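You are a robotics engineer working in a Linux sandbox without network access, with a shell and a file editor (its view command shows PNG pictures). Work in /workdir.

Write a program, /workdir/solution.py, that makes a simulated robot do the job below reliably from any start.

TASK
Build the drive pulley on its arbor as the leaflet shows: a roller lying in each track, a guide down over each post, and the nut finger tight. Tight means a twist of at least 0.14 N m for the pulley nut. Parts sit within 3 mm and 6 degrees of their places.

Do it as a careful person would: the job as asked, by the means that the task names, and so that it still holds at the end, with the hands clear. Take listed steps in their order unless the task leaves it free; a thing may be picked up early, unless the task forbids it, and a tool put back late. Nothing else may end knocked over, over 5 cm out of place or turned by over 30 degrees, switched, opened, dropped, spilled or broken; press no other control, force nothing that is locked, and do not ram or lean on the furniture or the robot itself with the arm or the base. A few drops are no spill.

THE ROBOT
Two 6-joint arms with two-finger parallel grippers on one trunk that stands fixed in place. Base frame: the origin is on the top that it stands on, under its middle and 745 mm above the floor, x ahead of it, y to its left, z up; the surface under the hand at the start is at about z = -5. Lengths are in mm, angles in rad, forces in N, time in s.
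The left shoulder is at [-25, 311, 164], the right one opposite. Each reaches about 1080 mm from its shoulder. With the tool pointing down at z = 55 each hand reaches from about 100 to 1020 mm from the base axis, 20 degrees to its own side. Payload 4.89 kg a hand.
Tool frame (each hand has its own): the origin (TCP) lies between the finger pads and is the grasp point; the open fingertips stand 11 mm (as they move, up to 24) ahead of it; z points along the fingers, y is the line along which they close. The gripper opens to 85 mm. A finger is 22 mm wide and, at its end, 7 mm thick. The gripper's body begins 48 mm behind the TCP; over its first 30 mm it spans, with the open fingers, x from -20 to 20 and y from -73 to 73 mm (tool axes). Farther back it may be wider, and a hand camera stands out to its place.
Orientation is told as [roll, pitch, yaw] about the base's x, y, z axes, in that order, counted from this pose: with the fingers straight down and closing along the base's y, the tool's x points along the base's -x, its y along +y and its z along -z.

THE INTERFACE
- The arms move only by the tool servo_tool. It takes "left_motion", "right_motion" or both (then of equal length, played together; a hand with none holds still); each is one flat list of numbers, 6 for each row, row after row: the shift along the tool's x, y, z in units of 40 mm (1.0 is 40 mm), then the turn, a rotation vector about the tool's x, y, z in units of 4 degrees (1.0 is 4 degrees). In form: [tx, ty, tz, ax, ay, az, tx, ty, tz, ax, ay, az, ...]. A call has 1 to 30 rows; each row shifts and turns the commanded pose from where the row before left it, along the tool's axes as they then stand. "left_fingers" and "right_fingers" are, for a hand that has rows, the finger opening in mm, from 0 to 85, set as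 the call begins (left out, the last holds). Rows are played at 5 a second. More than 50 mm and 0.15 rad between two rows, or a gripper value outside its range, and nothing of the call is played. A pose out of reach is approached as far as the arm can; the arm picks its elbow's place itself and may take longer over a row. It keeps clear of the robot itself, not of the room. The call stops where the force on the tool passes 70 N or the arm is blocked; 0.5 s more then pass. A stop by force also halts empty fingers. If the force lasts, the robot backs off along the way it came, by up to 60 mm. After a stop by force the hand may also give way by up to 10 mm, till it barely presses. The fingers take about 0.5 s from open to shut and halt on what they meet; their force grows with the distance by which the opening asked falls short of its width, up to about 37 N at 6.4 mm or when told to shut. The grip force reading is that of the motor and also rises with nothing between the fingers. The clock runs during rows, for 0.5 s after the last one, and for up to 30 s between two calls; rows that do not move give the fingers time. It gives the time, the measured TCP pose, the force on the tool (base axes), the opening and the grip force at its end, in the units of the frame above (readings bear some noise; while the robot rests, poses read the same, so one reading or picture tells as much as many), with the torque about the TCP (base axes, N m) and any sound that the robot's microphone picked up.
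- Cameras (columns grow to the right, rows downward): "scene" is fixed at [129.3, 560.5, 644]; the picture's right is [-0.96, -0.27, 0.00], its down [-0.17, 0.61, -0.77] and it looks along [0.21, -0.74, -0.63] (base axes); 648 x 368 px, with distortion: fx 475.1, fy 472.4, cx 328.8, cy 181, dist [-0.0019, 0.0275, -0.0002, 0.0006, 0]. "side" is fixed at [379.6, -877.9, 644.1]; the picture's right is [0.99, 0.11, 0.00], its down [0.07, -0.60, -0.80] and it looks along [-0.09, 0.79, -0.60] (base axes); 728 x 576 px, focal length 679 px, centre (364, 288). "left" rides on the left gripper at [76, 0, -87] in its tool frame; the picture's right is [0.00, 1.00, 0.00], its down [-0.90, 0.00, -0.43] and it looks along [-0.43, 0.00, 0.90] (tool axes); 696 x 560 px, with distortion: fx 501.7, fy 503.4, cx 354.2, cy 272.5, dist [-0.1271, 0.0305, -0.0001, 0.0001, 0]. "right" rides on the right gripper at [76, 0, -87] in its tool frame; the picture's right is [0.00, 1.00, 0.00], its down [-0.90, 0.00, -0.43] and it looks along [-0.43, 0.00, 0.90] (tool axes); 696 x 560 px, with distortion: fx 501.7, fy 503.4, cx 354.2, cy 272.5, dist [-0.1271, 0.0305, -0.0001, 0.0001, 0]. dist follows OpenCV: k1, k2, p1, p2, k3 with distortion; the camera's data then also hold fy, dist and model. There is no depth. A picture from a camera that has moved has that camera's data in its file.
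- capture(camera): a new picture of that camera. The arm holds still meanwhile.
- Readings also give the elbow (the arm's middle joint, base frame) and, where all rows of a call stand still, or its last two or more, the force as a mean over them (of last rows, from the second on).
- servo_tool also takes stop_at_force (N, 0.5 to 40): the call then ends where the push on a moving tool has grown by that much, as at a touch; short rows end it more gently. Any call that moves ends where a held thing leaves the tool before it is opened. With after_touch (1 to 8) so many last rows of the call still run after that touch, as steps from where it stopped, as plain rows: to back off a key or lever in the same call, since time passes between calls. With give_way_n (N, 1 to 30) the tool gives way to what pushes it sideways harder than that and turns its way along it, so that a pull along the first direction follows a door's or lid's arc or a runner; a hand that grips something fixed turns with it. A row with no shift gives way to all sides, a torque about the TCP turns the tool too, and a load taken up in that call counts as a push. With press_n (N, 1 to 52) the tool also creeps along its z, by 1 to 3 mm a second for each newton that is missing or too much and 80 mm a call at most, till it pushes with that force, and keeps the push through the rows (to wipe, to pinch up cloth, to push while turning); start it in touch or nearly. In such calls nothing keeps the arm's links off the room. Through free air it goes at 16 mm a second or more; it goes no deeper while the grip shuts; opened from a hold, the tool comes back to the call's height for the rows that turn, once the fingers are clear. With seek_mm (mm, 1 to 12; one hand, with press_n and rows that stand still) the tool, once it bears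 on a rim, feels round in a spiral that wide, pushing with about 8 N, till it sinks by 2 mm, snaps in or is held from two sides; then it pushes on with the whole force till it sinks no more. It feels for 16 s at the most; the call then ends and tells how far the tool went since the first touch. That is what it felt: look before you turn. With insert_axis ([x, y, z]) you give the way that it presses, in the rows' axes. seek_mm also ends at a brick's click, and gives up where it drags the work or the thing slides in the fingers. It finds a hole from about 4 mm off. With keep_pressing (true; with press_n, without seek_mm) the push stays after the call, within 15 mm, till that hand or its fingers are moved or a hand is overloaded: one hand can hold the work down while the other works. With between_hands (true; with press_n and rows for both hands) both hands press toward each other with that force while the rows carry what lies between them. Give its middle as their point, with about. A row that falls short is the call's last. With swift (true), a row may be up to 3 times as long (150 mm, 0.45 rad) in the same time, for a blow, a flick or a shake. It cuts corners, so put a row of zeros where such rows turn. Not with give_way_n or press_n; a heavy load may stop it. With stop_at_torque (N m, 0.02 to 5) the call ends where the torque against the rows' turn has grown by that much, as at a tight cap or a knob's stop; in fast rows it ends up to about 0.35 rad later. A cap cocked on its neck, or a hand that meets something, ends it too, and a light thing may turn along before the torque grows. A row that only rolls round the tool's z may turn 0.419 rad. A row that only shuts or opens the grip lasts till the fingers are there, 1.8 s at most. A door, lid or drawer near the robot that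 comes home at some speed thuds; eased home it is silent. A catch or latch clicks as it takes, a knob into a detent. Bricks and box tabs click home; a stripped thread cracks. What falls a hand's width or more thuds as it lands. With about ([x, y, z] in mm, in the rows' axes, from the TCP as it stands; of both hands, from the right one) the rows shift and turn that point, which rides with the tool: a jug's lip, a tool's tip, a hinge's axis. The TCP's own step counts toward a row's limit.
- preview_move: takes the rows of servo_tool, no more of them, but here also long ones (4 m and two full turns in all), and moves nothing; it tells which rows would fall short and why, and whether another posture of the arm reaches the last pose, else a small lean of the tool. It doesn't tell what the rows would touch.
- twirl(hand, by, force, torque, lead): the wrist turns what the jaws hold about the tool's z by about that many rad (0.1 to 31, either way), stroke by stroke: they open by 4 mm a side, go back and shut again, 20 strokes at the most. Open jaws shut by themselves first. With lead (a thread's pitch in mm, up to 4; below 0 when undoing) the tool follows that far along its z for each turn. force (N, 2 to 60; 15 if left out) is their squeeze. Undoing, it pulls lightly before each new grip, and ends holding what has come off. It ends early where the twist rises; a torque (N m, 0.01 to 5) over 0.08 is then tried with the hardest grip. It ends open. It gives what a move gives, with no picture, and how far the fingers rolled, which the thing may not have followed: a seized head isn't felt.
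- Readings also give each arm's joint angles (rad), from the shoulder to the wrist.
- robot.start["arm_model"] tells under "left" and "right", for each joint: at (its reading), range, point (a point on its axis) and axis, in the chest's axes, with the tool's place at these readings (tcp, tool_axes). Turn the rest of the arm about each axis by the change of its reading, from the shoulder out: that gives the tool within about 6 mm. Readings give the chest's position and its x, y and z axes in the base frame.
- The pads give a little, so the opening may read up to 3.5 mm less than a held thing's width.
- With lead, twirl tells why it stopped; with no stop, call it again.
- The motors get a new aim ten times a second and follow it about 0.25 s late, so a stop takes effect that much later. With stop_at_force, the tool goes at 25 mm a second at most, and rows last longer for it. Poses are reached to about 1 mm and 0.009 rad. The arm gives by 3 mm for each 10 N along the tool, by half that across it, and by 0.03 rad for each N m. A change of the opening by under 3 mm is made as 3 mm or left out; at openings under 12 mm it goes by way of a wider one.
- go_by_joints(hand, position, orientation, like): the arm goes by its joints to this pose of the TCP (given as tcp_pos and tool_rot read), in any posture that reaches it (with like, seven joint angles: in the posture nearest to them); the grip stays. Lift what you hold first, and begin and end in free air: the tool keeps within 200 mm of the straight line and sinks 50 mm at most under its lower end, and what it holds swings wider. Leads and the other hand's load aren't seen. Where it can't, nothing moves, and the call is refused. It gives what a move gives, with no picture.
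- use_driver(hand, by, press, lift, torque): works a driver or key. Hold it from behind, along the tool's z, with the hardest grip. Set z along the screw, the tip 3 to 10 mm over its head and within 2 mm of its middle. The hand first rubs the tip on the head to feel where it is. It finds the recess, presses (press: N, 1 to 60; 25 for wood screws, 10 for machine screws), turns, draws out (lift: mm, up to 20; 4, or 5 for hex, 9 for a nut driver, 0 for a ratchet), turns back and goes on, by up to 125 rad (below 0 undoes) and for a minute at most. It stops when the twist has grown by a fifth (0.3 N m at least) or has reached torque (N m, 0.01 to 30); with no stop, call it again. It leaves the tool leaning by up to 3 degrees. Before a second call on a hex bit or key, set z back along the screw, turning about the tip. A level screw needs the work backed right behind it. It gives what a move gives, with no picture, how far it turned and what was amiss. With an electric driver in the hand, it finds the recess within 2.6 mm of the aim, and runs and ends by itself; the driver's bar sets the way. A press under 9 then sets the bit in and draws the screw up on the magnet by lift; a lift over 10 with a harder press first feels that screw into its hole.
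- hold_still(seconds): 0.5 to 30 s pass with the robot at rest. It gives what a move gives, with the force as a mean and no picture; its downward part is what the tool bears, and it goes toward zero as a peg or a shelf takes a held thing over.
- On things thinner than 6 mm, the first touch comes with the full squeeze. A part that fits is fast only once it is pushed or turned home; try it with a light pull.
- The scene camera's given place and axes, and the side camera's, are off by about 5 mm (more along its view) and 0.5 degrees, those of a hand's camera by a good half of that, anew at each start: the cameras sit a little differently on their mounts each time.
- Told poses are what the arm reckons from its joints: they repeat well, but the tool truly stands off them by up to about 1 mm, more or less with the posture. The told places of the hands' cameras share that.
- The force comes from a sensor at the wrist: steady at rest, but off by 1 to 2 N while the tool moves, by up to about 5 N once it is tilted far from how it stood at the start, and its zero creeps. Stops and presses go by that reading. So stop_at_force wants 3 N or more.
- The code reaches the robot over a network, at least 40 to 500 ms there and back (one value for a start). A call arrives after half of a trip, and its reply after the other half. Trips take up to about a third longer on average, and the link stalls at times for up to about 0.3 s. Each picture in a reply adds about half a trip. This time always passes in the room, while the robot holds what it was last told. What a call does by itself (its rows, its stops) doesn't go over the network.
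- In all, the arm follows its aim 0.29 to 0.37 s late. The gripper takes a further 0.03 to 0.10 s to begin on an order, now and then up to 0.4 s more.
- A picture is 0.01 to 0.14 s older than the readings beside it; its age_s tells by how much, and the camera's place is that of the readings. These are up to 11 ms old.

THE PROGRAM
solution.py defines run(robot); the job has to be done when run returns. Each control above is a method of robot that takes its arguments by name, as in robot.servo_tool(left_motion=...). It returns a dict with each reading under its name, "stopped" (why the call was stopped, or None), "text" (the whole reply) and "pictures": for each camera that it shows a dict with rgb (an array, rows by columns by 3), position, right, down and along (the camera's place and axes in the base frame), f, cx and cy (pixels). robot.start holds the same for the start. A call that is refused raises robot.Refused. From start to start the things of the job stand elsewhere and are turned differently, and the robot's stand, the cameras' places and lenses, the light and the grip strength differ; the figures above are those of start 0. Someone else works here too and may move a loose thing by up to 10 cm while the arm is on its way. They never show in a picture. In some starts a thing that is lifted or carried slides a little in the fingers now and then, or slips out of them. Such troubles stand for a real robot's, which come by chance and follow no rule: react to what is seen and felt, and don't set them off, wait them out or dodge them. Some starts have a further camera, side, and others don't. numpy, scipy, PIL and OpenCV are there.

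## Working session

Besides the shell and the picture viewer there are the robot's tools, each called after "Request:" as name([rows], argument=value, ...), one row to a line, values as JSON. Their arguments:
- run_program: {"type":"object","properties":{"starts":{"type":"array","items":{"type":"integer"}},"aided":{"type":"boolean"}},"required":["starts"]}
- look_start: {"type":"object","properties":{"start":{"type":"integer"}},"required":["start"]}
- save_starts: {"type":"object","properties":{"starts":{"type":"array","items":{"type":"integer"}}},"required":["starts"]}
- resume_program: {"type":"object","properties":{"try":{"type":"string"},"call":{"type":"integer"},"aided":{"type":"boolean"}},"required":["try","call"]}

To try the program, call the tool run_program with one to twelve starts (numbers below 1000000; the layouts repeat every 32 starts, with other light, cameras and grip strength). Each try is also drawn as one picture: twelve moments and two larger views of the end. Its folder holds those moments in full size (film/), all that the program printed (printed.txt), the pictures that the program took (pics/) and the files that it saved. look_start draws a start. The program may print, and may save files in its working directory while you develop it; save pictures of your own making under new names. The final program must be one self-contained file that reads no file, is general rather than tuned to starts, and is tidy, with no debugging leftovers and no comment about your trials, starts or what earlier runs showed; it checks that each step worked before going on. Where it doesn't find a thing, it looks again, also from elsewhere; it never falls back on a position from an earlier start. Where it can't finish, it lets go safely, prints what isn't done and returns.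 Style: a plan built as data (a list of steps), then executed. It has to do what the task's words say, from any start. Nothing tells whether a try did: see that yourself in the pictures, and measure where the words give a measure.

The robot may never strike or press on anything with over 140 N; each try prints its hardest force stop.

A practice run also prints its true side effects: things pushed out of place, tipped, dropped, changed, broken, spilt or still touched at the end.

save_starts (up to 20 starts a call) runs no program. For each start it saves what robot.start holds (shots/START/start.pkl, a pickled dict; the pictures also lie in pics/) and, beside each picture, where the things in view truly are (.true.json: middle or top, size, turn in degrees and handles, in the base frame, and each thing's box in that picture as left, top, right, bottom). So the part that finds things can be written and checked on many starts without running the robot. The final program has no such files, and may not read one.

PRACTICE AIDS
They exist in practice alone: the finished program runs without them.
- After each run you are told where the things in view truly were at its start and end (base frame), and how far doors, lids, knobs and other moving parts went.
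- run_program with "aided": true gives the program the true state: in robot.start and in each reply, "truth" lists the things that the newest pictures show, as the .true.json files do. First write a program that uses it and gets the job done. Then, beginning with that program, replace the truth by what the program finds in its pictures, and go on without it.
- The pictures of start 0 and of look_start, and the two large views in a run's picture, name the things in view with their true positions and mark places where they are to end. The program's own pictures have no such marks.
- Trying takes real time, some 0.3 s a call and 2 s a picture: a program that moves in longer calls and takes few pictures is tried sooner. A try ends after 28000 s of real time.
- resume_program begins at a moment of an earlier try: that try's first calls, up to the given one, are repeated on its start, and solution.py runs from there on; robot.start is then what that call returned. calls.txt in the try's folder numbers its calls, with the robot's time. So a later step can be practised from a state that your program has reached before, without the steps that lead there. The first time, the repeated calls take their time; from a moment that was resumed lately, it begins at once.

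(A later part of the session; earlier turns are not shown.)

Request:
run_program(starts=[8,15,18,23,65,39,41,44,43,52,57,60], aided=true)

```text
start 8: the program ran to its end; ended at 1100 s after 506 calls; force stops 0; side effects: none; picture: runs/029_start8/film.png
truly, at the start (base frame, mm): black spacer ring middle [416.0, -131.0, 13.0], turned -53.0 degrees; steel bush middle [94.0, -245.0, 10.0], turned 110.0 degrees; pulley half middle [216.0, 68.0, 15.0], turned 166.0 degrees; ramp plate middle [236.0, 284.0, -1.0], turned -161.0 degrees; pulley washer middle [447.0, -171.0, 12.0], turned -53.0 degrees; roller weight middle [293.0, -171.0, 13.0], turned 145.0 degrees; roller weight middle [288.0, -95.0, 11.0], turned -53.0 degrees; roller weight middle [182.0, -288.0, 3.0], turned 30.0 degrees; roller weight middle [424.0, -363.0, 3.0], turned 54.0 degrees; roller weight middle [377.0, -399.0, 3.0], turned 65.0 degrees; roller weight middle [273.0, -388.0, 3.0], turned 160.0 degrees; nylon guide middle [229.0, -278.0, 2.0], turned -48.0 degrees; nylon guide middle [73.0, 70.0, 2.0], turned -124.0 degrees; nylon guide middle [-49.0, 70.0, 2.0], turned 29.0 degrees; pulley nut middle [164.0, 231.0, -1.0], turned 127.0 degrees; leaflet middle [526.0, 30.0, 126.0], turned -54.0 degrees
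truly, at the end (base frame, mm): black spacer ring middle [245.0, -63.0, 25.0], turned -85.0 degrees; steel bush middle [245.0, -63.0, 43.0], turned 98.0 degrees; pulley half middle [245.0, -63.0, 48.0], turned 141.0 degrees; ramp plate middle [245.0, -63.0, 67.0], turned 141.0 degrees; pulley washer middle [245.0, -63.0, 74.0], turned 11.0 degrees; roller weight middle [250.0, -35.0, 49.0], turned -9.0 degrees; roller weight middle [271.0, -53.0, 49.0], turned 112.0 degrees; roller weight middle [219.0, -73.0, 49.0], turned -69.0 degrees; nylon guide middle [260.0, -102.0, 64.0], turned -69.0 degrees; nylon guide middle [204.0, -56.0, 64.0], turned 171.0 degrees; nylon guide middle [271.0, -31.0, 64.0], turned 51.0 degrees; pulley nut middle [245.0, -63.0, 82.0], turned 62.0 degrees; roller board middle [303.0, -234.0, -1.0], turned -55.0 degrees; ring board middle [453.0, -179.0, 2.0], turned -53.0 degrees; leaflet middle [526.0, 30.0, 126.0], turned -54.0 degrees
! #296 v65 take: the fingers missed the roller weight
The pulley is built.
wall 1412 cpu 155 views 103 calls 506

start 15: the program ran to its end; ended at 1068 s after 431 calls; force stops 0; side effects: none; picture: runs/029_start15/film.png
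truly, at the start (base frame, mm): black spacer ring middle [344.0, -238.0, 11.0], turned -124.0 degrees; steel bush middle [188.0, -130.0, 8.0], turned -142.0 degrees; pulley half middle [150.0, 160.0, 13.0], turned -102.0 degrees; ramp plate middle [406.0, 132.0, -3.0], turned -65.0 degrees; pulley washer middle [316.0, -279.0, 10.0], turned -124.0 degrees; roller weight middle [432.0, -92.0, 1.0], turned -28.0 degrees; roller weight middle [382.0, -70.0, 1.0], turned 127.0 degrees; roller weight middle [136.0, -50.0, 1.0], turned -83.0 degrees; roller weight middle [268.0, 49.0, 1.0], turned 69.0 degrees; roller weight middle [8.0, -128.0, 1.0], turned -58.0 degrees; roller weight middle [135.0, -268.0, 9.0], turned -168.0 degrees; nylon guide middle [304.0, 237.0, 0.0], turned 33.0 degrees; nylon guide middle [172.0, 5.0, 0.0], turned 22.0 degrees; nylon guide middle [413.0, -27.0, 0.0], turned 119.0 degrees; pulley nut middle [269.0, 144.0, -3.0], turned 149.0 degrees; leaflet middle [620.0, -73.0, 124.0], turned -93.0 degrees
truly, at the end (base frame, mm): black spacer ring middle [282.0, -62.0, 22.0], turned -90.0 degrees; steel bush middle [282.0, -62.0, 41.0], turned -156.0 degrees; pulley half middle [283.0, -62.0, 45.0], turned -165.0 degrees; ramp plate middle [282.0, -62.0, 65.0], turned -45.0 degrees; pulley washer middle [282.0, -61.0, 72.0], turned -1.0 degrees; roller weight middle [310.0, -55.0, 47.0], turned -74.0 degrees; roller weight middle [263.0, -42.0, 47.0], turned -136.0 degrees; roller weight middle [302.0, -81.0, 47.0], turned 45.0 degrees; roller weight middle [290.0, -35.0, 47.0], turned 163.0 degrees; roller weight middle [255.0, -68.0, 47.0], turned -75.0 degrees; roller weight middle [276.0, -88.0, 47.0], turned -15.0 degrees; nylon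 guide middle [253.0, -91.0, 61.0], turned -135.0 degrees; nylon guide middle [322.0, -72.0, 61.0], turned -15.0 degrees; nylon guide middle [272.0, -22.0, 61.0], turned 105.0 degrees; pulley nut middle [282.0, -62.0, 79.0], turned 88.0 degrees; roller board middle [143.0, -244.0, -3.0], turned -97.0 degrees
! #250 v55 take: the fingers missed the roller weight
The pulley is built.
wall 1351 cpu 133 views 89 calls 431

start 18: the program ran to its end; ended at 1237 s after 608 calls; force stops 0; side effects: none; picture: runs/029_start18/film.png
truly, at the start (base frame, mm): black spacer ring middle [415.0, -251.0, 11.0], turned -92.0 degrees; steel bush middle [262.0, -75.0, 9.0], turned -14.0 degrees; pulley half middle [138.0, 4.0, 13.0], turned 179.0 degrees; ramp plate middle [425.0, 182.0, -2.0], turned -59.0 degrees; pulley washer middle [413.0, -301.0, 11.0], turned -92.0 degrees; roller weight middle [255.0, -139.0, 2.0], turned -177.0 degrees; roller weight middle [331.0, -71.0, 10.0], turned 179.0 degrees; roller weight middle [422.0, -90.0, 10.0], turned -159.0 degrees; roller weight middle [199.0, -215.0, 2.0], turned -146.0 degrees; roller weight middle [491.0, -206.0, 2.0], turned -125.0 degrees; roller weight middle [264.0, -468.0, 2.0], turned -40.0 degrees; nylon guide middle [199.0, -168.0, 0.0], turned 108.0 degrees; nylon guide middle [251.0, 89.0, 0.0], turned 140.0 degrees; nylon guide middle [427.0, -169.0, 0.0], turned -151.0 degrees; pulley nut middle [297.0, -12.0, -2.0], turned -44.0 degrees; leaflet middle [691.0, -167.0, 124.0], turned -92.0 degrees
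truly, at the end (base frame, mm): black spacer ring middle [371.0, -95.0, 23.0], turned 72.0 degrees; steel bush middle [371.0, -95.0, 42.0], turned -20.0 degrees; pulley half middle [371.0, -95.0, 46.0], turned -165.0 degrees; ramp plate middle [370.0, -95.0, 65.0], turned -165.0 degrees; pulley washer middle [370.0, -95.0, 73.0], turned -32.0 degrees; roller weight middle [397.0, -87.0, 48.0], turned -76.0 degrees; roller weight middle [390.0, -115.0, 47.0], turned -135.0 degrees; roller weight middle [352.0, -75.0, 48.0], turned 45.0 degrees; roller weight middle [364.0, -122.0, 48.0], turned 165.0 degrees; roller weight middle [344.0, -102.0, 48.0], turned -75.0 degrees; roller weight middle [378.0, -68.0, 48.0], turned -15.0 degrees; nylon guide middle [410.0, -106.0, 62.0], turned -15.0 degrees; nylon guide middle [360.0, -55.0, 62.0], turned 105.0 degrees; nylon guide middle [341.0, -124.0, 62.0], turned -135.0 degrees; pulley nut middle [370.0, -95.0, 80.0], turned -80.0 degrees; roller board middle [299.0, -283.0, -3.0], turned -92.0 degrees
! #246 v52 place: stopped in row 7 (left hand): the held thing left the tool; the commanded pose is now the 
The pulley is built.
wall 1542 cpu 215 views 131 calls 608

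start 23: the program ran to its end; ended at 875 s after 391 calls; force stops 0; side effects: none; picture: runs/029_start23/film.png
truly, at the start (base frame, mm): black spacer ring middle [371.0, -188.0, 16.0], turned -88.0 degrees; steel bush middle [339.0, -224.0, 16.0], turned 97.0 degrees; pulley half middle [124.0, 180.0, 18.0], turned 73.0 degrees; ramp plate middle [295.0, 145.0, 3.0], turned 126.0 degrees; pulley washer middle [373.0, -238.0, 16.0], turned -88.0 degrees; roller weight middle [234.0, -388.0, 7.0], turned -56.0 degrees; roller weight middle [461.0, -166.0, 7.0], turned 32.0 degrees; roller weight middle [132.0, 29.0, 7.0], turned 123.0 degrees; roller weight middle [184.0, -110.0, 7.0], turned 143.0 degrees; roller weight middle [171.0, -207.0, 5.0], turned 111.0 degrees; roller weight middle [414.0, -105.0, 7.0], turned -149.0 degrees; nylon guide middle [150.0, -221.0, 5.0], turned 180.0 degrees; nylon guide middle [433.0, -40.0, 5.0], turned -116.0 degrees; nylon guide middle [146.0, -371.0, 5.0], turned 15.0 degrees; pulley nut middle [206.0, -32.0, 3.0], turned -129.0 degrees; leaflet middle [610.0, -20.0, 130.0], turned -93.0 degrees
truly, at the end (base frame, mm): black spacer ring middle [310.0, -55.0, 28.0], turned 139.0 degrees; steel bush middle [356.0, -133.0, 8.0], turned 86.0 degrees; pulley half middle [124.0, 180.0, 18.0], turned 73.0 degrees; ramp plate middle [295.0, 145.0, 3.0], turned 126.0 degrees; pulley washer middle [374.0, -233.0, 16.0], turned -89.0 degrees; roller weight middle [234.0, -388.0, 7.0], turned -56.0 degrees; roller weight middle [461.0, -166.0, 7.0], turned 32.0 degrees; roller weight middle [132.0, 29.0, 7.0], turned 123.0 degrees; roller weight middle [184.0, -110.0, 7.0], turned 143.0 degrees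; roller weight middle [171.0, -207.0, 5.0], turned 111.0 degrees; roller weight middle [414.0, -105.0, 7.0], turned -149.0 degrees; nylon guide middle [150.0, -221.0, 5.0], turned 180.0 degrees; nylon guide middle [433.0, -40.0, 5.0], turned -116.0 degrees; nylon guide middle [146.0, -371.0, 5.0], turned 15.0 degrees; pulley nut middle [206.0, -32.0, 3.0], turned -129.0 degrees
! #113 v31 take: the fingers met something on their way to the steel bush
! #131 v34 take: the fingers missed the steel bush
! #150 v38 set_down: stopped in row 6 (left hand): the held thing left the tool; the commanded pose is now the 
! #174 v44 take: the fingers met something on their way to the steel bush
! #391 v109 fetch: no steel bush was found within reach
Could not put the bush on the spacer ring: no steel bush was found within reach.
Not done: put the bush on the spacer ring; press the pulley half onto the bush; lay a roller in track 1; lay a roller in track 2; lay a roller in track 3; lay a roller in track 4; lay a roller in track 5; lay a roller in track 6; put the ramp plate on; push a guide down over post 1; push a guide down over post 2; push a guide down over post 3; put the washer on; screw the nut on finger tight; clear the hands away and check the pulley.
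wall 1320 cpu 354 views 109 calls 391

start 65: the program ran to its end; ended at 1076 s after 461 calls; force stops 0; side effects: none; picture: runs/029_start65/film.png
truly, at the start (base frame, mm): black spacer ring middle [356.0, -155.0, 11.0], turned -86.0 degrees; steel bush middle [438.0, -298.0, 8.0], turned -147.0 degrees; pulley half middle [238.0, 155.0, 13.0], turned 49.0 degrees; ramp plate middle [287.0, 367.0, -3.0], turned -73.0 degrees; pulley washer middle [359.0, -205.0, 10.0], turned -86.0 degrees; roller weight middle [138.0, -82.0, 1.0], turned -33.0 degrees; roller weight middle [402.0, 29.0, 1.0], turned -41.0 degrees; roller weight middle [246.0, -237.0, 9.0], turned -98.0 degrees; roller weight middle [212.0, -83.0, 1.0], turned -105.0 degrees; roller weight middle [96.0, -129.0, 1.0], turned -42.0 degrees; roller weight middle [135.0, 68.0, 1.0], turned -109.0 degrees; nylon guide middle [450.0, 136.0, 0.0], turned -179.0 degrees; nylon guide middle [430.0, -94.0, 0.0], turned 119.0 degrees; nylon guide middle [160.0, -368.0, 0.0], turned 80.0 degrees; pulley nut middle [412.0, -40.0, -3.0], turned 15.0 degrees; leaflet middle [627.0, 17.0, 124.0], turned -78.0 degrees
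truly, at the end (base frame, mm): black spacer ring middle [293.0, -24.0, 22.0], turned -79.0 degrees; steel bush middle [292.0, -23.0, 41.0], turned -104.0 degrees; pulley half middle [293.0, -23.0, 45.0], turned -41.0 degrees; ramp plate middle [293.0, -23.0, 65.0], turned -160.0 degrees; pulley washer middle [292.0, -23.0, 72.0], turned -164.0 degrees; roller weight middle [319.0, -14.0, 47.0], turned -71.0 degrees; roller weight middle [266.0, -32.0, 47.0], turned 108.0 degrees; roller weight middle [272.0, -5.0, 47.0], turned -132.0 degrees; roller weight middle [298.0, 5.0, 47.0], turned -11.0 degrees; roller weight middle [288.0, -50.0, 47.0], turned -11.0 degrees; roller weight middle [313.0, -41.0, 47.0], turned 49.0 degrees; nylon guide middle [266.0, -55.0, 61.0], turned -131.0 degrees; nylon guide middle [333.0, -31.0, 61.0], turned -11.0 degrees; nylon guide middle [279.0, 16.0, 61.0], turned 109.0 degrees; pulley nut middle [292.0, -24.0, 79.0], turned -31.0 degrees; roller board middle [246.0, -225.0, -3.0], turned -88.0 degrees
! #137 v35 place: stopped in row 7 (right hand): the held thing left the tool; the commanded pose is now the
The pulley is built.
wall 1357 cpu 144 views 97 calls 461

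start 39: the program ran to its end; ended at 1421 s after 755 calls; force stops 0; side effects: none; picture: runs/029_start39/film.png
truly, at the start (base frame, mm): black spacer ring middle [475.0, -221.0, 14.0], turned -82.0 degrees; steel bush middle [209.0, -131.0, 12.0], turned -44.0 degrees; pulley half middle [188.0, 11.0, 16.0], turned 142.0 degrees; ramp plate middle [549.0, 224.0, 1.0], turned 53.0 degrees; pulley washer middle [482.0, -271.0, 14.0], turned -82.0 degrees; roller weight middle [324.0, -137.0, 5.0], turned 101.0 degrees; roller weight middle [506.0, -118.0, 5.0], turned 9.0 degrees; roller weight middle [555.0, -300.0, 5.0], turned 48.0 degrees; roller weight middle [557.0, -228.0, 5.0], turned 85.0 degrees; roller weight middle [525.0, -29.0, 5.0], turned 125.0 degrees; roller weight middle [445.0, -78.0, 13.0], turned 164.0 degrees; nylon guide middle [232.0, -210.0, 3.0], turned 8.0 degrees; nylon guide middle [575.0, -193.0, 3.0], turned 100.0 degrees; nylon guide middle [316.0, -57.0, 3.0], turned -117.0 degrees; pulley nut middle [434.0, 71.0, 1.0], turned -107.0 degrees; ring board middle [484.0, -281.0, 4.0], turned -82.0 degrees
truly, at the end (base frame, mm): black spacer ring middle [410.0, -76.0, 26.0], turned -100.0 degrees; steel bush middle [410.0, -76.0, 45.0], turned -52.0 degrees; pulley half middle [410.0, -76.0, 49.0], turned 110.0 degrees; ramp plate middle [410.0, -76.0, 68.0], turned 109.0 degrees; pulley washer middle [482.0, -271.0, 14.0], turned -82.0 degrees; roller weight middle [392.0, -98.0, 51.0], turned -40.0 degrees; roller weight middle [382.0, -71.0, 51.0], turned 80.0 degrees; roller weight middle [419.0, -102.0, 51.0], turned 20.0 degrees; roller weight middle [401.0, -50.0, 51.0], turned -160.0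 degrees; roller weight middle [428.0, -54.0, 51.0], turned 141.0 degrees; roller weight middle [437.0, -81.0, 51.0], turned 80.0 degrees; nylon guide middle [379.0, -49.0, 65.0], turned 139.0 degrees; nylon guide middle [370.0, -114.0, 11.0], turned 115.0 degrees; nylon guide middle [450.0, -62.0, 65.0], turned 20.0 degrees; pulley nut middle [434.0, 71.0, 1.0], turned -107.0 degrees
! #132 v33 place: stopped in row 17 (right hand): the held thing left the tool; the commanded pose is now th
! #267 v60 take: the fingers missed the roller weight
! #410 v87 place: stopped in row 9 (right hand): the held thing left the tool; the commanded pose is now the
! #599 v139 fetch: no nylon guide was found within reach
! #755 v184 fetch: no nylon guide was found within reach
Could not push a guide down over post 3: no nylon guide was found within reach.
Not done: push a guide down over post 3; put the washer on; screw the nut on finger tight; clear the hands away and check the pulley.
wall 1598 cpu 340 views 184 calls 755

start 41: the program ran to its end; ended at 1004 s after 469 calls; force stops 0; side effects: none; picture: runs/029_start41/film.png
truly, at the start (base frame, mm): black spacer ring middle [463.0, -206.0, 16.0], turned -76.0 degrees; steel bush middle [271.0, -109.0, 13.0], turned -168.0 degrees; pulley half middle [240.0, 158.0, 18.0], turned -67.0 degrees; ramp plate middle [419.0, 173.0, 2.0], turned -56.0 degrees; pulley washer middle [476.0, -255.0, 15.0], turned -76.0 degrees; roller weight middle [604.0, -334.0, 6.0], turned 93.0 degrees; roller weight middle [456.0, 18.0, 6.0], turned 24.0 degrees; roller weight middle [209.0, -106.0, 6.0], turned 22.0 degrees; roller weight middle [490.0, -69.0, 6.0], turned -160.0 degrees; roller weight middle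 [173.0, -168.0, 6.0], turned 130.0 degrees; roller weight middle [312.0, -59.0, 14.0], turned 141.0 degrees; nylon guide middle [126.0, -75.0, 5.0], turned 124.0 degrees; nylon guide middle [501.0, -24.0, 5.0], turned -59.0 degrees; nylon guide middle [237.0, -328.0, 5.0], turned 76.0 degrees; pulley nut middle [377.0, 50.0, 2.0], turned -116.0 degrees; ring board middle [478.0, -264.0, 5.0], turned -76.0 degrees
truly, at the end (base frame, mm): black spacer ring middle [350.0, -84.0, 28.0], turned -161.0 degrees; steel bush middle [349.0, -85.0, 46.0], turned -169.0 degrees; pulley half middle [350.0, -85.0, 51.0], turned -125.0 degrees; ramp plate middle [350.0, -84.0, 70.0], turned -125.0 degrees; pulley washer middle [350.0, -84.0, 77.0], turned 44.0 degrees; roller weight middle [338.0, -60.0, 52.0], turned 24.0 degrees; roller weight middle [366.0, -62.0, 52.0], turned 144.0 degrees; roller weight middle [361.0, -111.0, 52.0], turned 25.0 degrees; roller weight middle [377.0, -87.0, 52.0], turned -95.0 degrees; roller weight middle [333.0, -108.0, 52.0], turned 145.0 degrees; roller weight middle [322.0, -83.0, 52.0], turned -95.0 degrees; nylon guide middle [316.0, -60.0, 67.0], turned 145.0 degrees; nylon guide middle [388.0, -67.0, 67.0], turned 25.0 degrees; nylon guide middle [346.0, -126.0, 67.0], turned -96.0 degrees; pulley nut middle [350.0, -84.0, 84.0], turned -142.0 degrees; roller board middle [315.0, -282.0, 2.0], turned -81.0 degrees
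! #206 v47 place: there is no way to bring the roller weight to its seat
The pulley is built.
wall 1307 cpu 140 views 98 calls 469

start 44: the program ran to its end; ended at 952 s after 460 calls; force stops 0; side effects: none; picture: runs/029_start44/film.png
truly, at the start (base frame, mm): black spacer ring middle [393.0, -312.0, 18.0], turned -76.0 degrees; steel bush middle [188.0, -494.0, 15.0], turned 159.0 degrees; pulley half middle [154.0, -58.0, 20.0], turned 28.0 degrees; ramp plate middle [366.0, 24.0, 4.0], turned -97.0 degrees; pulley washer middle [405.0, -361.0, 17.0], turned -76.0 degrees; roller weight middle [410.0, -105.0, 8.0], turned -121.0 degrees; roller weight middle [124.0, -278.0, 8.0], turned 90.0 degrees; roller weight middle [462.0, -194.0, 8.0], turned 2.0 degrees; roller weight middle [72.0, -253.0, 8.0], turned 56.0 degrees; roller weight middle [472.0, -108.0, 8.0], turned -112.0 degrees; roller weight middle [280.0, -74.0, 8.0], turned 91.0 degrees; nylon guide middle [164.0, -189.0, 7.0], turned -33.0 degrees; nylon guide middle [117.0, -200.0, 7.0], turned -143.0 degrees; nylon guide middle [213.0, -203.0, 7.0], turned 121.0 degrees; pulley nut middle [480.0, 61.0, 4.0], turned 92.0 degrees; ring board middle [407.0, -370.0, 7.0], turned -76.0 degrees
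truly, at the end (base frame, mm): black spacer ring middle [324.0, -177.0, 30.0], turned 162.0 degrees; steel bush middle [324.0, -176.0, 48.0], turned -151.0 degrees; pulley half middle [325.0, -176.0, 53.0], turned -7.0 degrees; ramp plate middle [324.0, -176.0, 72.0], turned -127.0 degrees; pulley washer middle [324.0, -176.0, 79.0], turned 48.0 degrees; roller weight middle [297.0, -173.0, 54.0], turned -97.0 degrees; roller weight middle [353.0, -180.0, 54.0], turned 83.0 degrees; roller weight middle [314.0, -151.0, 54.0], turned 24.0 degrees; roller weight middle [336.0, -202.0, 54.0], turned 23.0 degrees; roller weight middle [340.0, -154.0, 54.0], turned -36.0 degrees; roller weight middle [307.0, -199.0, 54.0], turned 143.0 degrees; nylon guide middle [362.0, -160.0, 69.0], turned 23.0 degrees; nylon guide middle [319.0, -217.0, 69.0], turned -97.0 degrees; nylon guide middle [291.0, -151.0, 69.0], turned 143.0 degrees; pulley nut middle [324.0, -177.0, 87.0], turned 68.0 degrees; roller board middle [244.0, -361.0, 4.0], turned -95.0 degrees
The pulley is built.
wall 1286 cpu 143 views 92 calls 460

start 43: the program ran to its end; ended at 1254 s after 545 calls; force stops 0; side effects: none; picture: runs/029_start43/film.png
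truly, at the start (base frame, mm): black spacer ring middle [436.0, -238.0, 18.0], turned -112.0 degrees; steel bush middle [289.0, -171.0, 10.0], turned -8.0 degrees; pulley half middle [454.0, 238.0, 20.0], turned 144.0 degrees; ramp plate middle [363.0, 72.0, 5.0], turned 104.0 degrees; pulley washer middle [417.0, -285.0, 18.0], turned -112.0 degrees; roller weight middle [150.0, -19.0, 9.0], turned 2.0 degrees; roller weight middle [50.0, -232.0, 9.0], turned -67.0 degrees; roller weight middle [314.0, -349.0, 9.0], turned -115.0 degrees; roller weight middle [220.0, -31.0, 7.0], turned -160.0 degrees; roller weight middle [306.0, -41.0, 17.0], turned 126.0 degrees; roller weight middle [164.0, -64.0, 9.0], turned 90.0 degrees; nylon guide middle [250.0, 150.0, 7.0], turned 96.0 degrees; nylon guide middle [227.0, -87.0, 7.0], turned 109.0 degrees; nylon guide middle [447.0, -55.0, 7.0], turned 110.0 degrees; pulley nut middle [443.0, -168.0, 5.0], turned 96.0 degrees; leaflet middle [633.0, -103.0, 131.0], turned -97.0 degrees
truly, at the end (base frame, mm): black spacer ring middle [299.0, -80.0, 30.0], turned 164.0 degrees; steel bush middle [299.0, -80.0, 49.0], turned 96.0 degrees; pulley half middle [299.0, -80.0, 53.0], turned 97.0 degrees; ramp plate middle [299.0, -80.0, 72.0], turned 97.0 degrees; pulley washer middle [299.0, -80.0, 80.0], turned -29.0 degrees; roller weight middle [296.0, -52.0, 55.0], turned 7.0 degrees; roller weight middle [303.0, -109.0, 55.0], turned 7.0 degrees; roller weight middle [325.0, -91.0, 55.0], turned -112.0 degrees; roller weight middle [321.0, -64.0, 55.0], turned 127.0 degrees; roller weight middle [274.0, -70.0, 55.0], turned -113.0 degrees; nylon guide middle [274.0, -47.0, 69.0], turned 127.0 degrees; nylon guide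 middle [283.0, -118.0, 69.0], turned -113.0 degrees; nylon guide middle [341.0, -75.0, 69.0], turned 7.0 degrees; pulley nut middle [299.0, -80.0, 87.0], turned 111.0 degrees; roller board middle [209.0, -259.0, 5.0], turned -98.0 degrees; ring board middle [414.0, -294.0, 8.0], turned -112.0 degrees
! #132 v37 set_down: there is no free spot for the roller weight
The pulley is built.
wall 1469 cpu 166 views 117 calls 545

start 52: the program ran to its end; ended at 1160 s after 500 calls; force stops 0; side effects: none; picture: runs/029_start52/film.png
truly, at the start (base frame, mm): black spacer ring middle [334.0, -358.0, 10.0], turned -101.0 degrees; steel bush middle [264.0, -391.0, 7.0], turned -54.0 degrees; pulley half middle [238.0, 21.0, 12.0], turned -178.0 degrees; ramp plate middle [461.0, -47.0, -3.0], turned -106.0 degrees; pulley washer middle [325.0, -407.0, 10.0], turned -101.0 degrees; roller weight middle [215.0, -173.0, 0.0], turned 157.0 degrees; roller weight middle [398.0, -284.0, 0.0], turned 150.0 degrees; roller weight middle [126.0, -328.0, 0.0], turned 63.0 degrees; roller weight middle [232.0, -277.0, 0.0], turned -62.0 degrees; roller weight middle [205.0, -233.0, 0.0], turned -162.0 degrees; roller weight middle [321.0, -556.0, 0.0], turned -12.0 degrees; nylon guide middle [357.0, -22.0, -1.0], turned -36.0 degrees; nylon guide middle [82.0, -125.0, -1.0], turned -75.0 degrees; nylon guide middle [164.0, -61.0, -1.0], turned -13.0 degrees; pulley nut middle [152.0, -217.0, -4.0], turned 19.0 degrees; leaflet middle [549.0, -366.0, 123.0], turned -97.0 degrees
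truly, at the end (base frame, mm): black spacer ring middle [305.0, -215.0, 22.0], turned 20.0 degrees; steel bush middle [305.0, -215.0, 41.0], turned 135.0 degrees; pulley half middle [305.0, -216.0, 45.0], turned -145.0 degrees; ramp plate middle [305.0, -215.0, 64.0], turned 95.0 degrees; pulley washer middle [305.0, -215.0, 71.0], turned -61.0 degrees; roller weight middle [308.0, -244.0, 46.0], turned -175.0 degrees; roller weight middle [282.0, -232.0, 46.0], turned 125.0 degrees; roller weight middle [303.0, -188.0, 46.0], turned 5.0 degrees; roller weight middle [280.0, -204.0, 46.0], turned -115.0 degrees; roller weight middle [327.0, -200.0, 46.0], turned 125.0 degrees; roller weight middle [331.0, -228.0, 46.0], turned 65.0 degrees; nylon guide middle [346.0, -212.0, 61.0], turned 5.0 degrees; nylon guide middle [288.0, -254.0, 61.0], turned -115.0 degrees; nylon guide middle [281.0, -182.0, 61.0], turned 125.0 degrees; pulley nut middle [305.0, -215.0, 79.0], turned 19.0 degrees; roller board middle [199.0, -408.0, -4.0], turned -98.0 degrees
The pulley is built.
wall 1399 cpu 154 views 101 calls 500

start 57: the program ran to its end; ended at 995 s after 472 calls; force stops 0; side effects: none; picture: runs/029_start57/film.png
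truly, at the start (base frame, mm): black spacer ring middle [518.0, -176.0, 15.0], turned -36.0 degrees; steel bush middle [373.0, -93.0, 12.0], turned -179.0 degrees; pulley half middle [133.0, -183.0, 17.0], turned 28.0 degrees; ramp plate middle [241.0, 45.0, 1.0], turned -147.0 degrees; pulley washer middle [558.0, -205.0, 14.0], turned -36.0 degrees; roller weight middle [404.0, -477.0, 5.0], turned -168.0 degrees; roller weight middle [325.0, -252.0, 5.0], turned 34.0 degrees; roller weight middle [537.0, -330.0, 13.0], turned 56.0 degrees; roller weight middle [411.0, -139.0, 13.0], turned -132.0 degrees; roller weight middle [289.0, -137.0, 4.0], turned 147.0 degrees; roller weight middle [364.0, -351.0, 5.0], turned 34.0 degrees; nylon guide middle [320.0, -298.0, 4.0], turned -92.0 degrees; nylon guide middle [223.0, -335.0, 4.0], turned -85.0 degrees; nylon guide middle [547.0, -82.0, 4.0], turned 97.0 degrees; pulley nut middle [253.0, -107.0, 1.0], turned -145.0 degrees; leaflet middle [537.0, 84.0, 128.0], turned -31.0 degrees
truly, at the end (base frame, mm): black spacer ring middle [370.0, -174.0, 26.0], turned 96.0 degrees; steel bush middle [370.0, -174.0, 45.0], turned 166.0 degrees; pulley half middle [371.0, -174.0, 49.0], turned -3.0 degrees; ramp plate middle [370.0, -173.0, 69.0], turned -123.0 degrees; pulley washer middle [370.0, -174.0, 76.0], turned 77.0 degrees; roller weight middle [354.0, -198.0, 51.0], turned -33.0 degrees; roller weight middle [383.0, -198.0, 51.0], turned 28.0 degrees; roller weight middle [398.0, -176.0, 51.0], turned 87.0 degrees; roller weight middle [386.0, -150.0, 51.0], turned -33.0 degrees; roller weight middle [358.0, -148.0, 51.0], turned 27.0 degrees; roller weight middle [342.0, -172.0, 51.0], turned 87.0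 degrees; nylon guide middle [369.0, -215.0, 65.0], turned -93.0 degrees; nylon guide middle [408.0, -155.0, 65.0], turned 27.0 degrees; nylon guide middle [335.0, -151.0, 65.0], turned 147.0 degrees; pulley nut middle [370.0, -174.0, 83.0], turned -155.0 degrees; roller board middle [488.0, -318.0, 1.0], turned -37.0 degrees
The pulley is built.
wall 1316 cpu 146 views 99 calls 472

start 60: the program ran to its end; ended at 1105 s after 470 calls; force stops 0; side effects: none; picture: runs/029_start60/film.png
truly, at the start (base frame, mm): black spacer ring middle [444.0, -263.0, 11.0], turned -91.0 degrees; steel bush middle [342.0, -217.0, 8.0], turned -15.0 degrees; pulley half middle [195.0, 93.0, 13.0], turned -41.0 degrees; ramp plate middle [408.0, 37.0, -2.0], turned -89.0 degrees; pulley washer middle [443.0, -313.0, 11.0], turned -91.0 degrees; roller weight middle [230.0, -114.0, 1.0], turned 176.0 degrees; roller weight middle [416.0, -165.0, 9.0], turned -83.0 degrees; roller weight middle [267.0, -83.0, 1.0], turned 76.0 degrees; roller weight middle [514.0, -145.0, 1.0], turned 175.0 degrees; roller weight middle [485.0, -51.0, 1.0], turned -157.0 degrees; roller weight middle [534.0, -390.0, 1.0], turned -73.0 degrees; nylon guide middle [324.0, -149.0, 0.0], turned 136.0 degrees; nylon guide middle [580.0, -196.0, 0.0], turned -134.0 degrees; nylon guide middle [544.0, -351.0, 0.0], turned -135.0 degrees; pulley nut middle [465.0, 152.0, -2.0], turned -4.0 degrees; ring board middle [443.0, -323.0, 1.0], turned -91.0 degrees
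truly, at the end (base frame, mm): black spacer ring middle [391.0, -127.0, 23.0], turned 61.0 degrees; steel bush middle [391.0, -127.0, 42.0], turned -94.0 degrees; pulley half middle [392.0, -127.0, 46.0], turned -77.0 degrees; ramp plate middle [391.0, -127.0, 65.0], turned -77.0 degrees; pulley washer middle [391.0, -127.0, 73.0], turned -47.0 degrees; roller weight middle [371.0, -146.0, 48.0], turned -48.0 degrees; roller weight middle [365.0, -119.0, 48.0], turned 73.0 degrees; roller weight middle [386.0, -101.0, 47.0], turned -168.0 degrees; roller weight middle [419.0, -136.0, 47.0], turned -107.0 degrees; roller weight middle [397.0, -155.0, 47.0], turned -167.0 degrees; roller weight middle [412.0, -109.0, 47.0], turned -47.0 degrees; nylon guide middle [404.0, -87.0, 62.0], turned 73.0 degrees; nylon guide middle [351.0, -136.0, 62.0], turned -167.0 degrees; nylon guide middle [420.0, -158.0, 62.0], turned -47.0 degrees; pulley nut middle [391.0, -127.0, 80.0], turned -32.0 degrees; roller board middle [323.0, -316.0, -3.0], turned -91.0 degrees
The pulley is built.
wall 1353 cpu 163 views 100 calls 470
```

```bash
cd /workdir; wc src/*; ls; ls dev; ls -d tries/* runs/* 2>/dev/null | tail -15
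```

```text
  258  1342 11259 src/10_geom.py
  163  1127  8659 src/20_arm.py
  137   832  7345 src/30_view.py
   88   619  4848 src/40_fit.py
  179  1254 10009 src/45_find.py
  252  1504 13132 src/50_rig.py
  165   966  8561 src/60_bench.py
  337  2118 17626 src/70_hands.py
  285  1692 14000 src/80_job.py
 1864 11454 95439 total
bak
dev
log.txt
pics
runs
shots
solution.py
src
start0
view
at.sh
base.py
build.sh
cal.py
cal2.py
col.py
col2.py
d1.py
d2.py
data.py
e1.py
e2.py
e3.py
e4.py
e5.py
ed.py
ev.py
ev.sh
exp.py
exp.sh
exp_head.py
g1.py
g2.py
gr.py
hooks.py
lg.sh
m2.py
mL.npy
mL2.npy
mR.npy
measure.py
mock.py
p1.py
p2.py
p3.py
p4.py
p5.py
p6.py
p7.py
pl.sh
py
rb.py
rb.sh
rb2.py
rb3.py
s1.py
sheet.py
slides.py
sm.sh
t.py
tr.py
truth.py
vk.py
vw.py
wh.py
yw.py
yw2.py
runs/027_start29
runs/027_start31
runs/027_start8
runs/029_start15
runs/029_start18
runs/029_start23
runs/029_start39
runs/029_start41
runs/029_start43
runs/029_start44
runs/029_start52
runs/029_start57
runs/029_start60
runs/029_start65
runs/029_start8
```

```bash
cd /workdir; cat src/80_job.py
```

```text
# ---------------------------------------------------------------- the job

ATTEMPTS = 8
NUT_TORQUE = 0.25
PRESSES = {HALF: (HUB_TOP, 28, (38, 52, 52)), GUIDE: (8.5, 12.5, (12, 25))}    # height, opening, forces
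PECKED = (HALF, ROLLER, GUIDE)    # rubbing these would wrest them from the fingers or turn the pulley along
PECKS = [(0, 0.9), (0, -0.9), (1.1, 0), (-1.1, 0), (0, 1.8), (0, -1.8), (2.3, 0), (-2.3, 0)]


@dataclass(eq=False)
class Seat:
    """Where a part belongs, and how it gets there."""
    kind: Kind
    host: Kind                    # what it is lined up with
    frame: np.ndarray             # in the host's frame
    turns: int = 24               # how many ways round the upright it may sit
    release: tuple = (-3, 4.5)    # between which heights above the seat it may be let go
    push: float = TOUCH           # the force that it may take to get it that far
    spread: float = 10.0          # how far the fingers may open there
    finish: object = None         # what takes it home from there
    signs: tuple = (0.35, 0.28)   # how well its edges and its colour show, at the least, once it sits

    @property
    def on_shaft(self):
        return not self.frame[:2, 3].any()


class Builder(Hands):
    """Puts the pulley together."""

    @property
    def stack(self):
        return [thing for thing in self.things if thing.seat or thing.kind is ARBOR]

    def seat_frames(self, seat):
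        frame = self.one(seat.host).frame @ seat.frame
        if seat.on_shaft:
            frame[:2, 3] = self.one(ARBOR).place[:2]
        return [nudged(frame, np.r_[0, 0, 0, Z * k * 2 * PI / seat.turns]) for k in range(seat.turns)]

    def nearest_seat(self, seat, thing):
        return min(self.seat_frames(seat), key=lambda frame: np.linalg.norm((frame - thing.frame)[:3, :3]))

    def perform(self, action, *arguments):
        """Carries a step out, beginning afresh after each setback."""
        used = 0
        while True:
            try:
                self.free_hands()
                return action(self, *arguments)
            except Setback as setback:
                used += setback.gravity
                if used >= ATTEMPTS:
                    raise

    def make_room(self):
        """Moves aside the small parts that the pulley half would cover or hem in."""
        for _ in range(10):
            arm = self.take_one(self.round_arbor(ROLLER, GUIDE, NUT))
            if not arm:
                return
            self.set_down(arm)

    def mount(self, seat):
        part = self.found_in(seat) or self.place(self.fetch(seat), seat)
        if seat.finish:
            seat.finish(self, self.active, part)
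        if not any(self.sits(part, view) for view in self.views_of(part)):
            self.things.remove(part)
            self.lose(part)
            raise Setback(f"the {seat.kind.name} does not sit as it should")

    def found_in(self, seat):
        """The part that an earlier attempt left in a seat, or that fell into it, or None."""
        for thing in self.stack:
            if thing.seat is seat:
                return thing
        part = Thing(seat.kind, self.seat_frames(seat)[0], seat=seat)
        if seat.kind in self.astray and all(self.sits(part, view) for view in self.views_of(part, at_hand=False)):
            self.things = [thing for thing in self.things if thing not in self.loose(seat.kind) or not thing.overlaps(part)]
            self.things.append(part)
            return part
        return None

    def take_one(self, finds, goals=()):
        """Takes up the first of the finds that can be grasped. Gives the arm, or None."""
        for thing, view in finds:
            grasp = self.reach_for(thing, [view], goals)
            if grasp:
                self.take(thing, grasp)
                return grasp.arm
        return None

    def fetch(self, seat):
        """Takes up a part the way it is to be fitted, if need be after turning it on the table. Gives the arm."""
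        for _ in range(4):
            arm = self.take_one(self.anywhere(seat.kind), self.seat_frames(seat))
            if not arm:
                raise Setback(f"no {seat.kind.name} was found within reach", ATTEMPTS / 2)
            if arm.grasp.fitting:
                return arm
            self.set_down(arm)
        raise Setback(f"the {seat.kind.name} could not be brought the right way up")

    def views_of(self, part, at_hand=True):
        """Yields pictures of a part on the arbor, from the hand as it stands and then from other sides."""
        views = [self.snap(self.active)] if at_hand else []
        yield from views
        for _ in range(2):
            view = self.look_at(part.place, 0.8 * NEAR, unlike=[view.eye for view in views] + [part.place + Z])
            if not view:
                raise Setback(f"the seat of the {part.kind.name} cannot be seen")
            views.append(view)
            yield view

    def sits(self, part, view):
        """Whether a picture shows a part in its seat."""
        self.measure_stack(view)
        others, seat = self.neighbours(part), self.nearest_seat(part.seat, part)
        found = fit(Thing(part.kind, seat), [view], 0.3 * ON_LEVEL, 2, others)
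        offset = inverse(seat) @ found.frame
        askew = length(turn_of(offset[:3, :3]) * [1, 1, part.kind in (PLATE, GUIDE)])
        seen, (edges, standing_out) = evidence(found, view, others), part.seat.signs
        return (seen.edges > edges and seen.standing_out > standing_out and seen.in_sight > 0.3
                and length(offset[:3, 3]) < 2.8 and askew < 0.12)

    def measure_stack(self, view, load=()):
        """Brings what is known of the arbor, and of the pulley that is free to turn on it, up to date."""
        pulley = [thing for thing in self.stack if thing.kind in (HALF, ROLLER, PLATE, GUIDE)]
        self.refit((ARBOR,), view, load, 1.5, 0)
        if pulley:
            self.refit(LARGE_PARTS, view, load, 3.5, 0)
            spin = likeliest_spin(pulley, pulley[0].place, view, load)
            for thing in pulley:
                thing.frame = spin @ thing.frame
            for reach in (3, 1.2):
                self.refit(LARGE_PARTS, view, load, reach, 0.07)

    def refit(self, kinds, view, load, reach, spin):
        """Fits these kinds in the stack to a picture; the small parts go along."""
        for thing in self.stack:
            if thing.kind in kinds:
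                freedoms = ON_LEVEL * [0.1, 0.1, 0, 0, 0, spin]
                thing.frame = fit(thing, [view], freedoms, reach, self.neighbours(thing) + list(load)).frame
            elif thing.kind in SMALL_PARTS:
                thing.frame = self.nearest_seat(thing.seat, thing)

    def place(self, arm, seat):
        """Brings the load into its seat and lets go of it, unless it is to be screwed on. Gives the part."""
        frames, opening = self.seat_frames(seat), arm.grasp.width + seat.spread
        drop = self.table + ARBOR_TIP + 16 - Thing(seat.kind, frames[0]).foot
        if self.carry(arm, frames, drop, opening, self.stack) is None:
            raise Setback(f"there is no way to bring the {seat.kind.name} to its seat")
        self.measure_stack(self.measure_hold(arm), [arm.held])
        part = Thing(seat.kind, self.nearest_seat(seat, arm.held), seat=seat)
        goal = part.frame @ inverse(arm.load.frame)
        self.move(arm, line(arm.tool, shifted(goal, (drop - 3) * Z)))
        down = self.sink(arm, goal, seat) or (self.peck if seat.kind in PECKED else self.wriggle)(arm, goal, seat)
        if not down and seat.kind is not HALF:    # the half would take the bush along if it were lifted
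            self.withdraw(arm, goal[2, 3] + drop - arm.tool[2, 3], Z)
            raise Setback(f"the {seat.kind.name} would not go down")
        self.things.append(part)
        if seat.kind is NUT:
            arm.load = None
        else:
            self.let_go(arm, opening, goal[2, 3] + drop + 4 - arm.tool[2, 3], Z)
        return part

    def sink(self, arm, goal, seat):
        """Lowers the load till it bears on something. Tells whether it got deep enough."""
        self.advance(arm, shifted(goal, seat.release[0] * Z), force=seat.push, slow=200 if seat.on_shaft else 24)
        self.check_hold(arm)
        return arm.tool[2, 3] < goal[2, 3] + seat.release[1]

    def wriggle(self, arm, goal, seat):
        """Feels round for the way on, wherever a ring catches on the shaft."""
        for _ in range(4):
            self.play(arm, [arm.aim] * 3, press_n=10, seek_mm=3, insert_axis=(-arm.aim[2, :3]).tolist())
            arm.reckon_aim_pressed()
            if self.sink(arm, pose([*arm.tool[:2, 3], goal[2, 3]], goal[:3, :3]), seat):
                return True
        return False

    def peck(self, arm, goal, seat):
        """Lifts the load and tries a little to each side."""
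        for across, along in PECKS:
            aside = shifted(goal, across * np.cross(goal[:3, 1], Z) + along * goal[:3, 1])
            self.move(arm, [shifted(arm.aim, 5 * Z), shifted(aside, (arm.tool[2, 3] + 4 - goal[2, 3]) * Z)])
            if self.sink(arm, aside, seat):
                return True
        return False

    def press_home(self, arm, part):
        """Feels how high a part sits, and pushes it down with a fingertip on either side of what it slides on."""
        top, opening, forces = PRESSES[part.kind]
        tool = pinch(unit(arm.tool[:3, 1] * [1, 1, 0]), -Z, opening, part.place + top * Z)
        height = self.table + ARBOR_TIP + 40 - tool[2, 3]
        if not self.travel(arm, shifted(tool, height * Z), [tool], opening):
            raise Setback(f"there is no way to press on the {part.kind.name}")
        proud = self.advance(arm, shifted(tool, -2 * Z), slow=part.seat.release[1] + 5) - 2
        for force in forces:
            if proud < 1:
                break
            self.play(arm, [arm.aim] * 28, press_n=force)
            arm.reckon_aim_pressed()
            proud = arm.tool[2, 3] - tool[2, 3]
            if arm.opening > opening + 2.5:
                self.let_go(arm, opening + 20, tool[2, 3] + height + 10 - arm.aim[2, 3])
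                raise Setback(f"the fingertips slid off the {part.kind.name}")
        self.withdraw(arm, tool[2, 3] + height + 10 - arm.aim[2, 3])
        if proud > 2.4:
            raise Setback(f"the {part.kind.name} would not go home", 2)

    def tighten(self, arm, nut):
        """Turns the nut till it has stood the twist twice running, and is down on the washer."""
        level, firm = nut.place[2] + GRIPS[NUT].tips[2] + fingertip(19), 0
        if arm.tool[2, 3] > level + 25:
            self.advance(arm, pose([*nut.place[:2], level + 4], arm.aim[:3, :3]))
        for _ in range(7):
            reply = self.note(self.robot.twirl(hand=arm.name, by=12, torque=NUT_TORQUE, lead=THREAD_PITCH))
            arm.aim, proud = arm.tool, arm.tool[2, 3] - level
            firm = firm + 1 if "torque asked for" in (reply["stopped"] or "") else 0
            if firm == 2 or proud < -6:
                break
        self.let_go(arm, 32, 60, Z)
        if firm < 2 or proud > 5:
            raise Setback("the nut did not come tight on the washer")

    def clear_away(self):
        """Raises both hands, and makes sure that all that shows of the pulley still sits as it should."""
        view = self.look_at(self.one(NUT).place, NEAR, unlike=[self.one(NUT).place + Z])
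        for part in self.stack:
            if part.kind in (PLATE, GUIDE, NUT) and not (view and self.sits(part, view)):
                if not any(self.sits(part, other) for other in self.views_of(part, at_hand=False)):
                    raise Setback(f"the {part.kind.name} no longer sits as it should", ATTEMPTS)

    def give_up(self):
        """Sets down what is held, as far as that can be done."""
        try:
            self.perform(Builder.free_hands)
        except Setback as setback:
            print(f"A part is still in the hand: {setback}.")


def on_half(angle, radius, height, axes=None):
    return spun(angle) @ pose([radius, 0, height], axes)


PLAN = [
    ("find the arbor", Builder.find_arbor),
    ("find the leaflet's stand", Builder.find_surroundings),
    ("calibrate the hand cameras", Builder.calibrate),
    ("look the table over", Builder.survey),
    ("make room round the arbor", Builder.make_room),
    ("put the spacer ring on the arbor", Builder.mount, Seat(SPACER, ARBOR, pose(31.8 * Z), release=(-4, 9))),
    ("put the bush on the spacer ring", Builder.mount, Seat(BUSH, ARBOR, pose(50.5 * Z), release=(-4, 9), signs=(0.19, -1))),
    ("press the pulley half onto the bush", Builder.mount,
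     Seat(HALF, ARBOR, pose(33.3 * Z), release=(24, 33), push=12, finish=Builder.press_home)),
    *[(f"lay a roller in track {k + 1}", Builder.mount,
       Seat(ROLLER, HALF, on_half((k + 0.5) * PI / 3, 29, TRACK_FLOOR + 10, turn(Z * PI / 2) @ turn(ON_SIDE)),
            turns=1, release=(5.5, 7.5), push=4, spread=3)) for k in range(6)],
    ("put the ramp plate on", Builder.mount, Seat(PLATE, HALF, pose(34.5 * Z), turns=3)),
    *[(f"push a guide down over post {k + 1}", Builder.mount,
       Seat(GUIDE, HALF, on_half(k * 2 * PI / 3, 41.5, 36.8), turns=1, release=(-3, 3), push=7,
            finish=Builder.press_home)) for k in range(3)],
    ("put the washer on", Builder.mount, Seat(WASHER, ARBOR, pose(81.3 * Z), release=(-4, 7))),
    ("screw the nut on finger tight", Builder.mount,
     Seat(NUT, ARBOR, pose(88.6 * Z), release=(6, 17), finish=Builder.tighten)),
    ("clear the hands away and check the pulley", Builder.clear_away),
]


def run(robot):
    builder = Builder(robot)
    for number, (words, *step) in enumerate(PLAN):
        try:
            builder.perform(*step)
        except Setback as setback:
            print(f"Could not {words}: {setback}.")
            builder.give_up()
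            print("Not done: " + "; ".join(words for words, *_ in PLAN[number:]) + ".")
            return
    print("The pulley is built.")
```

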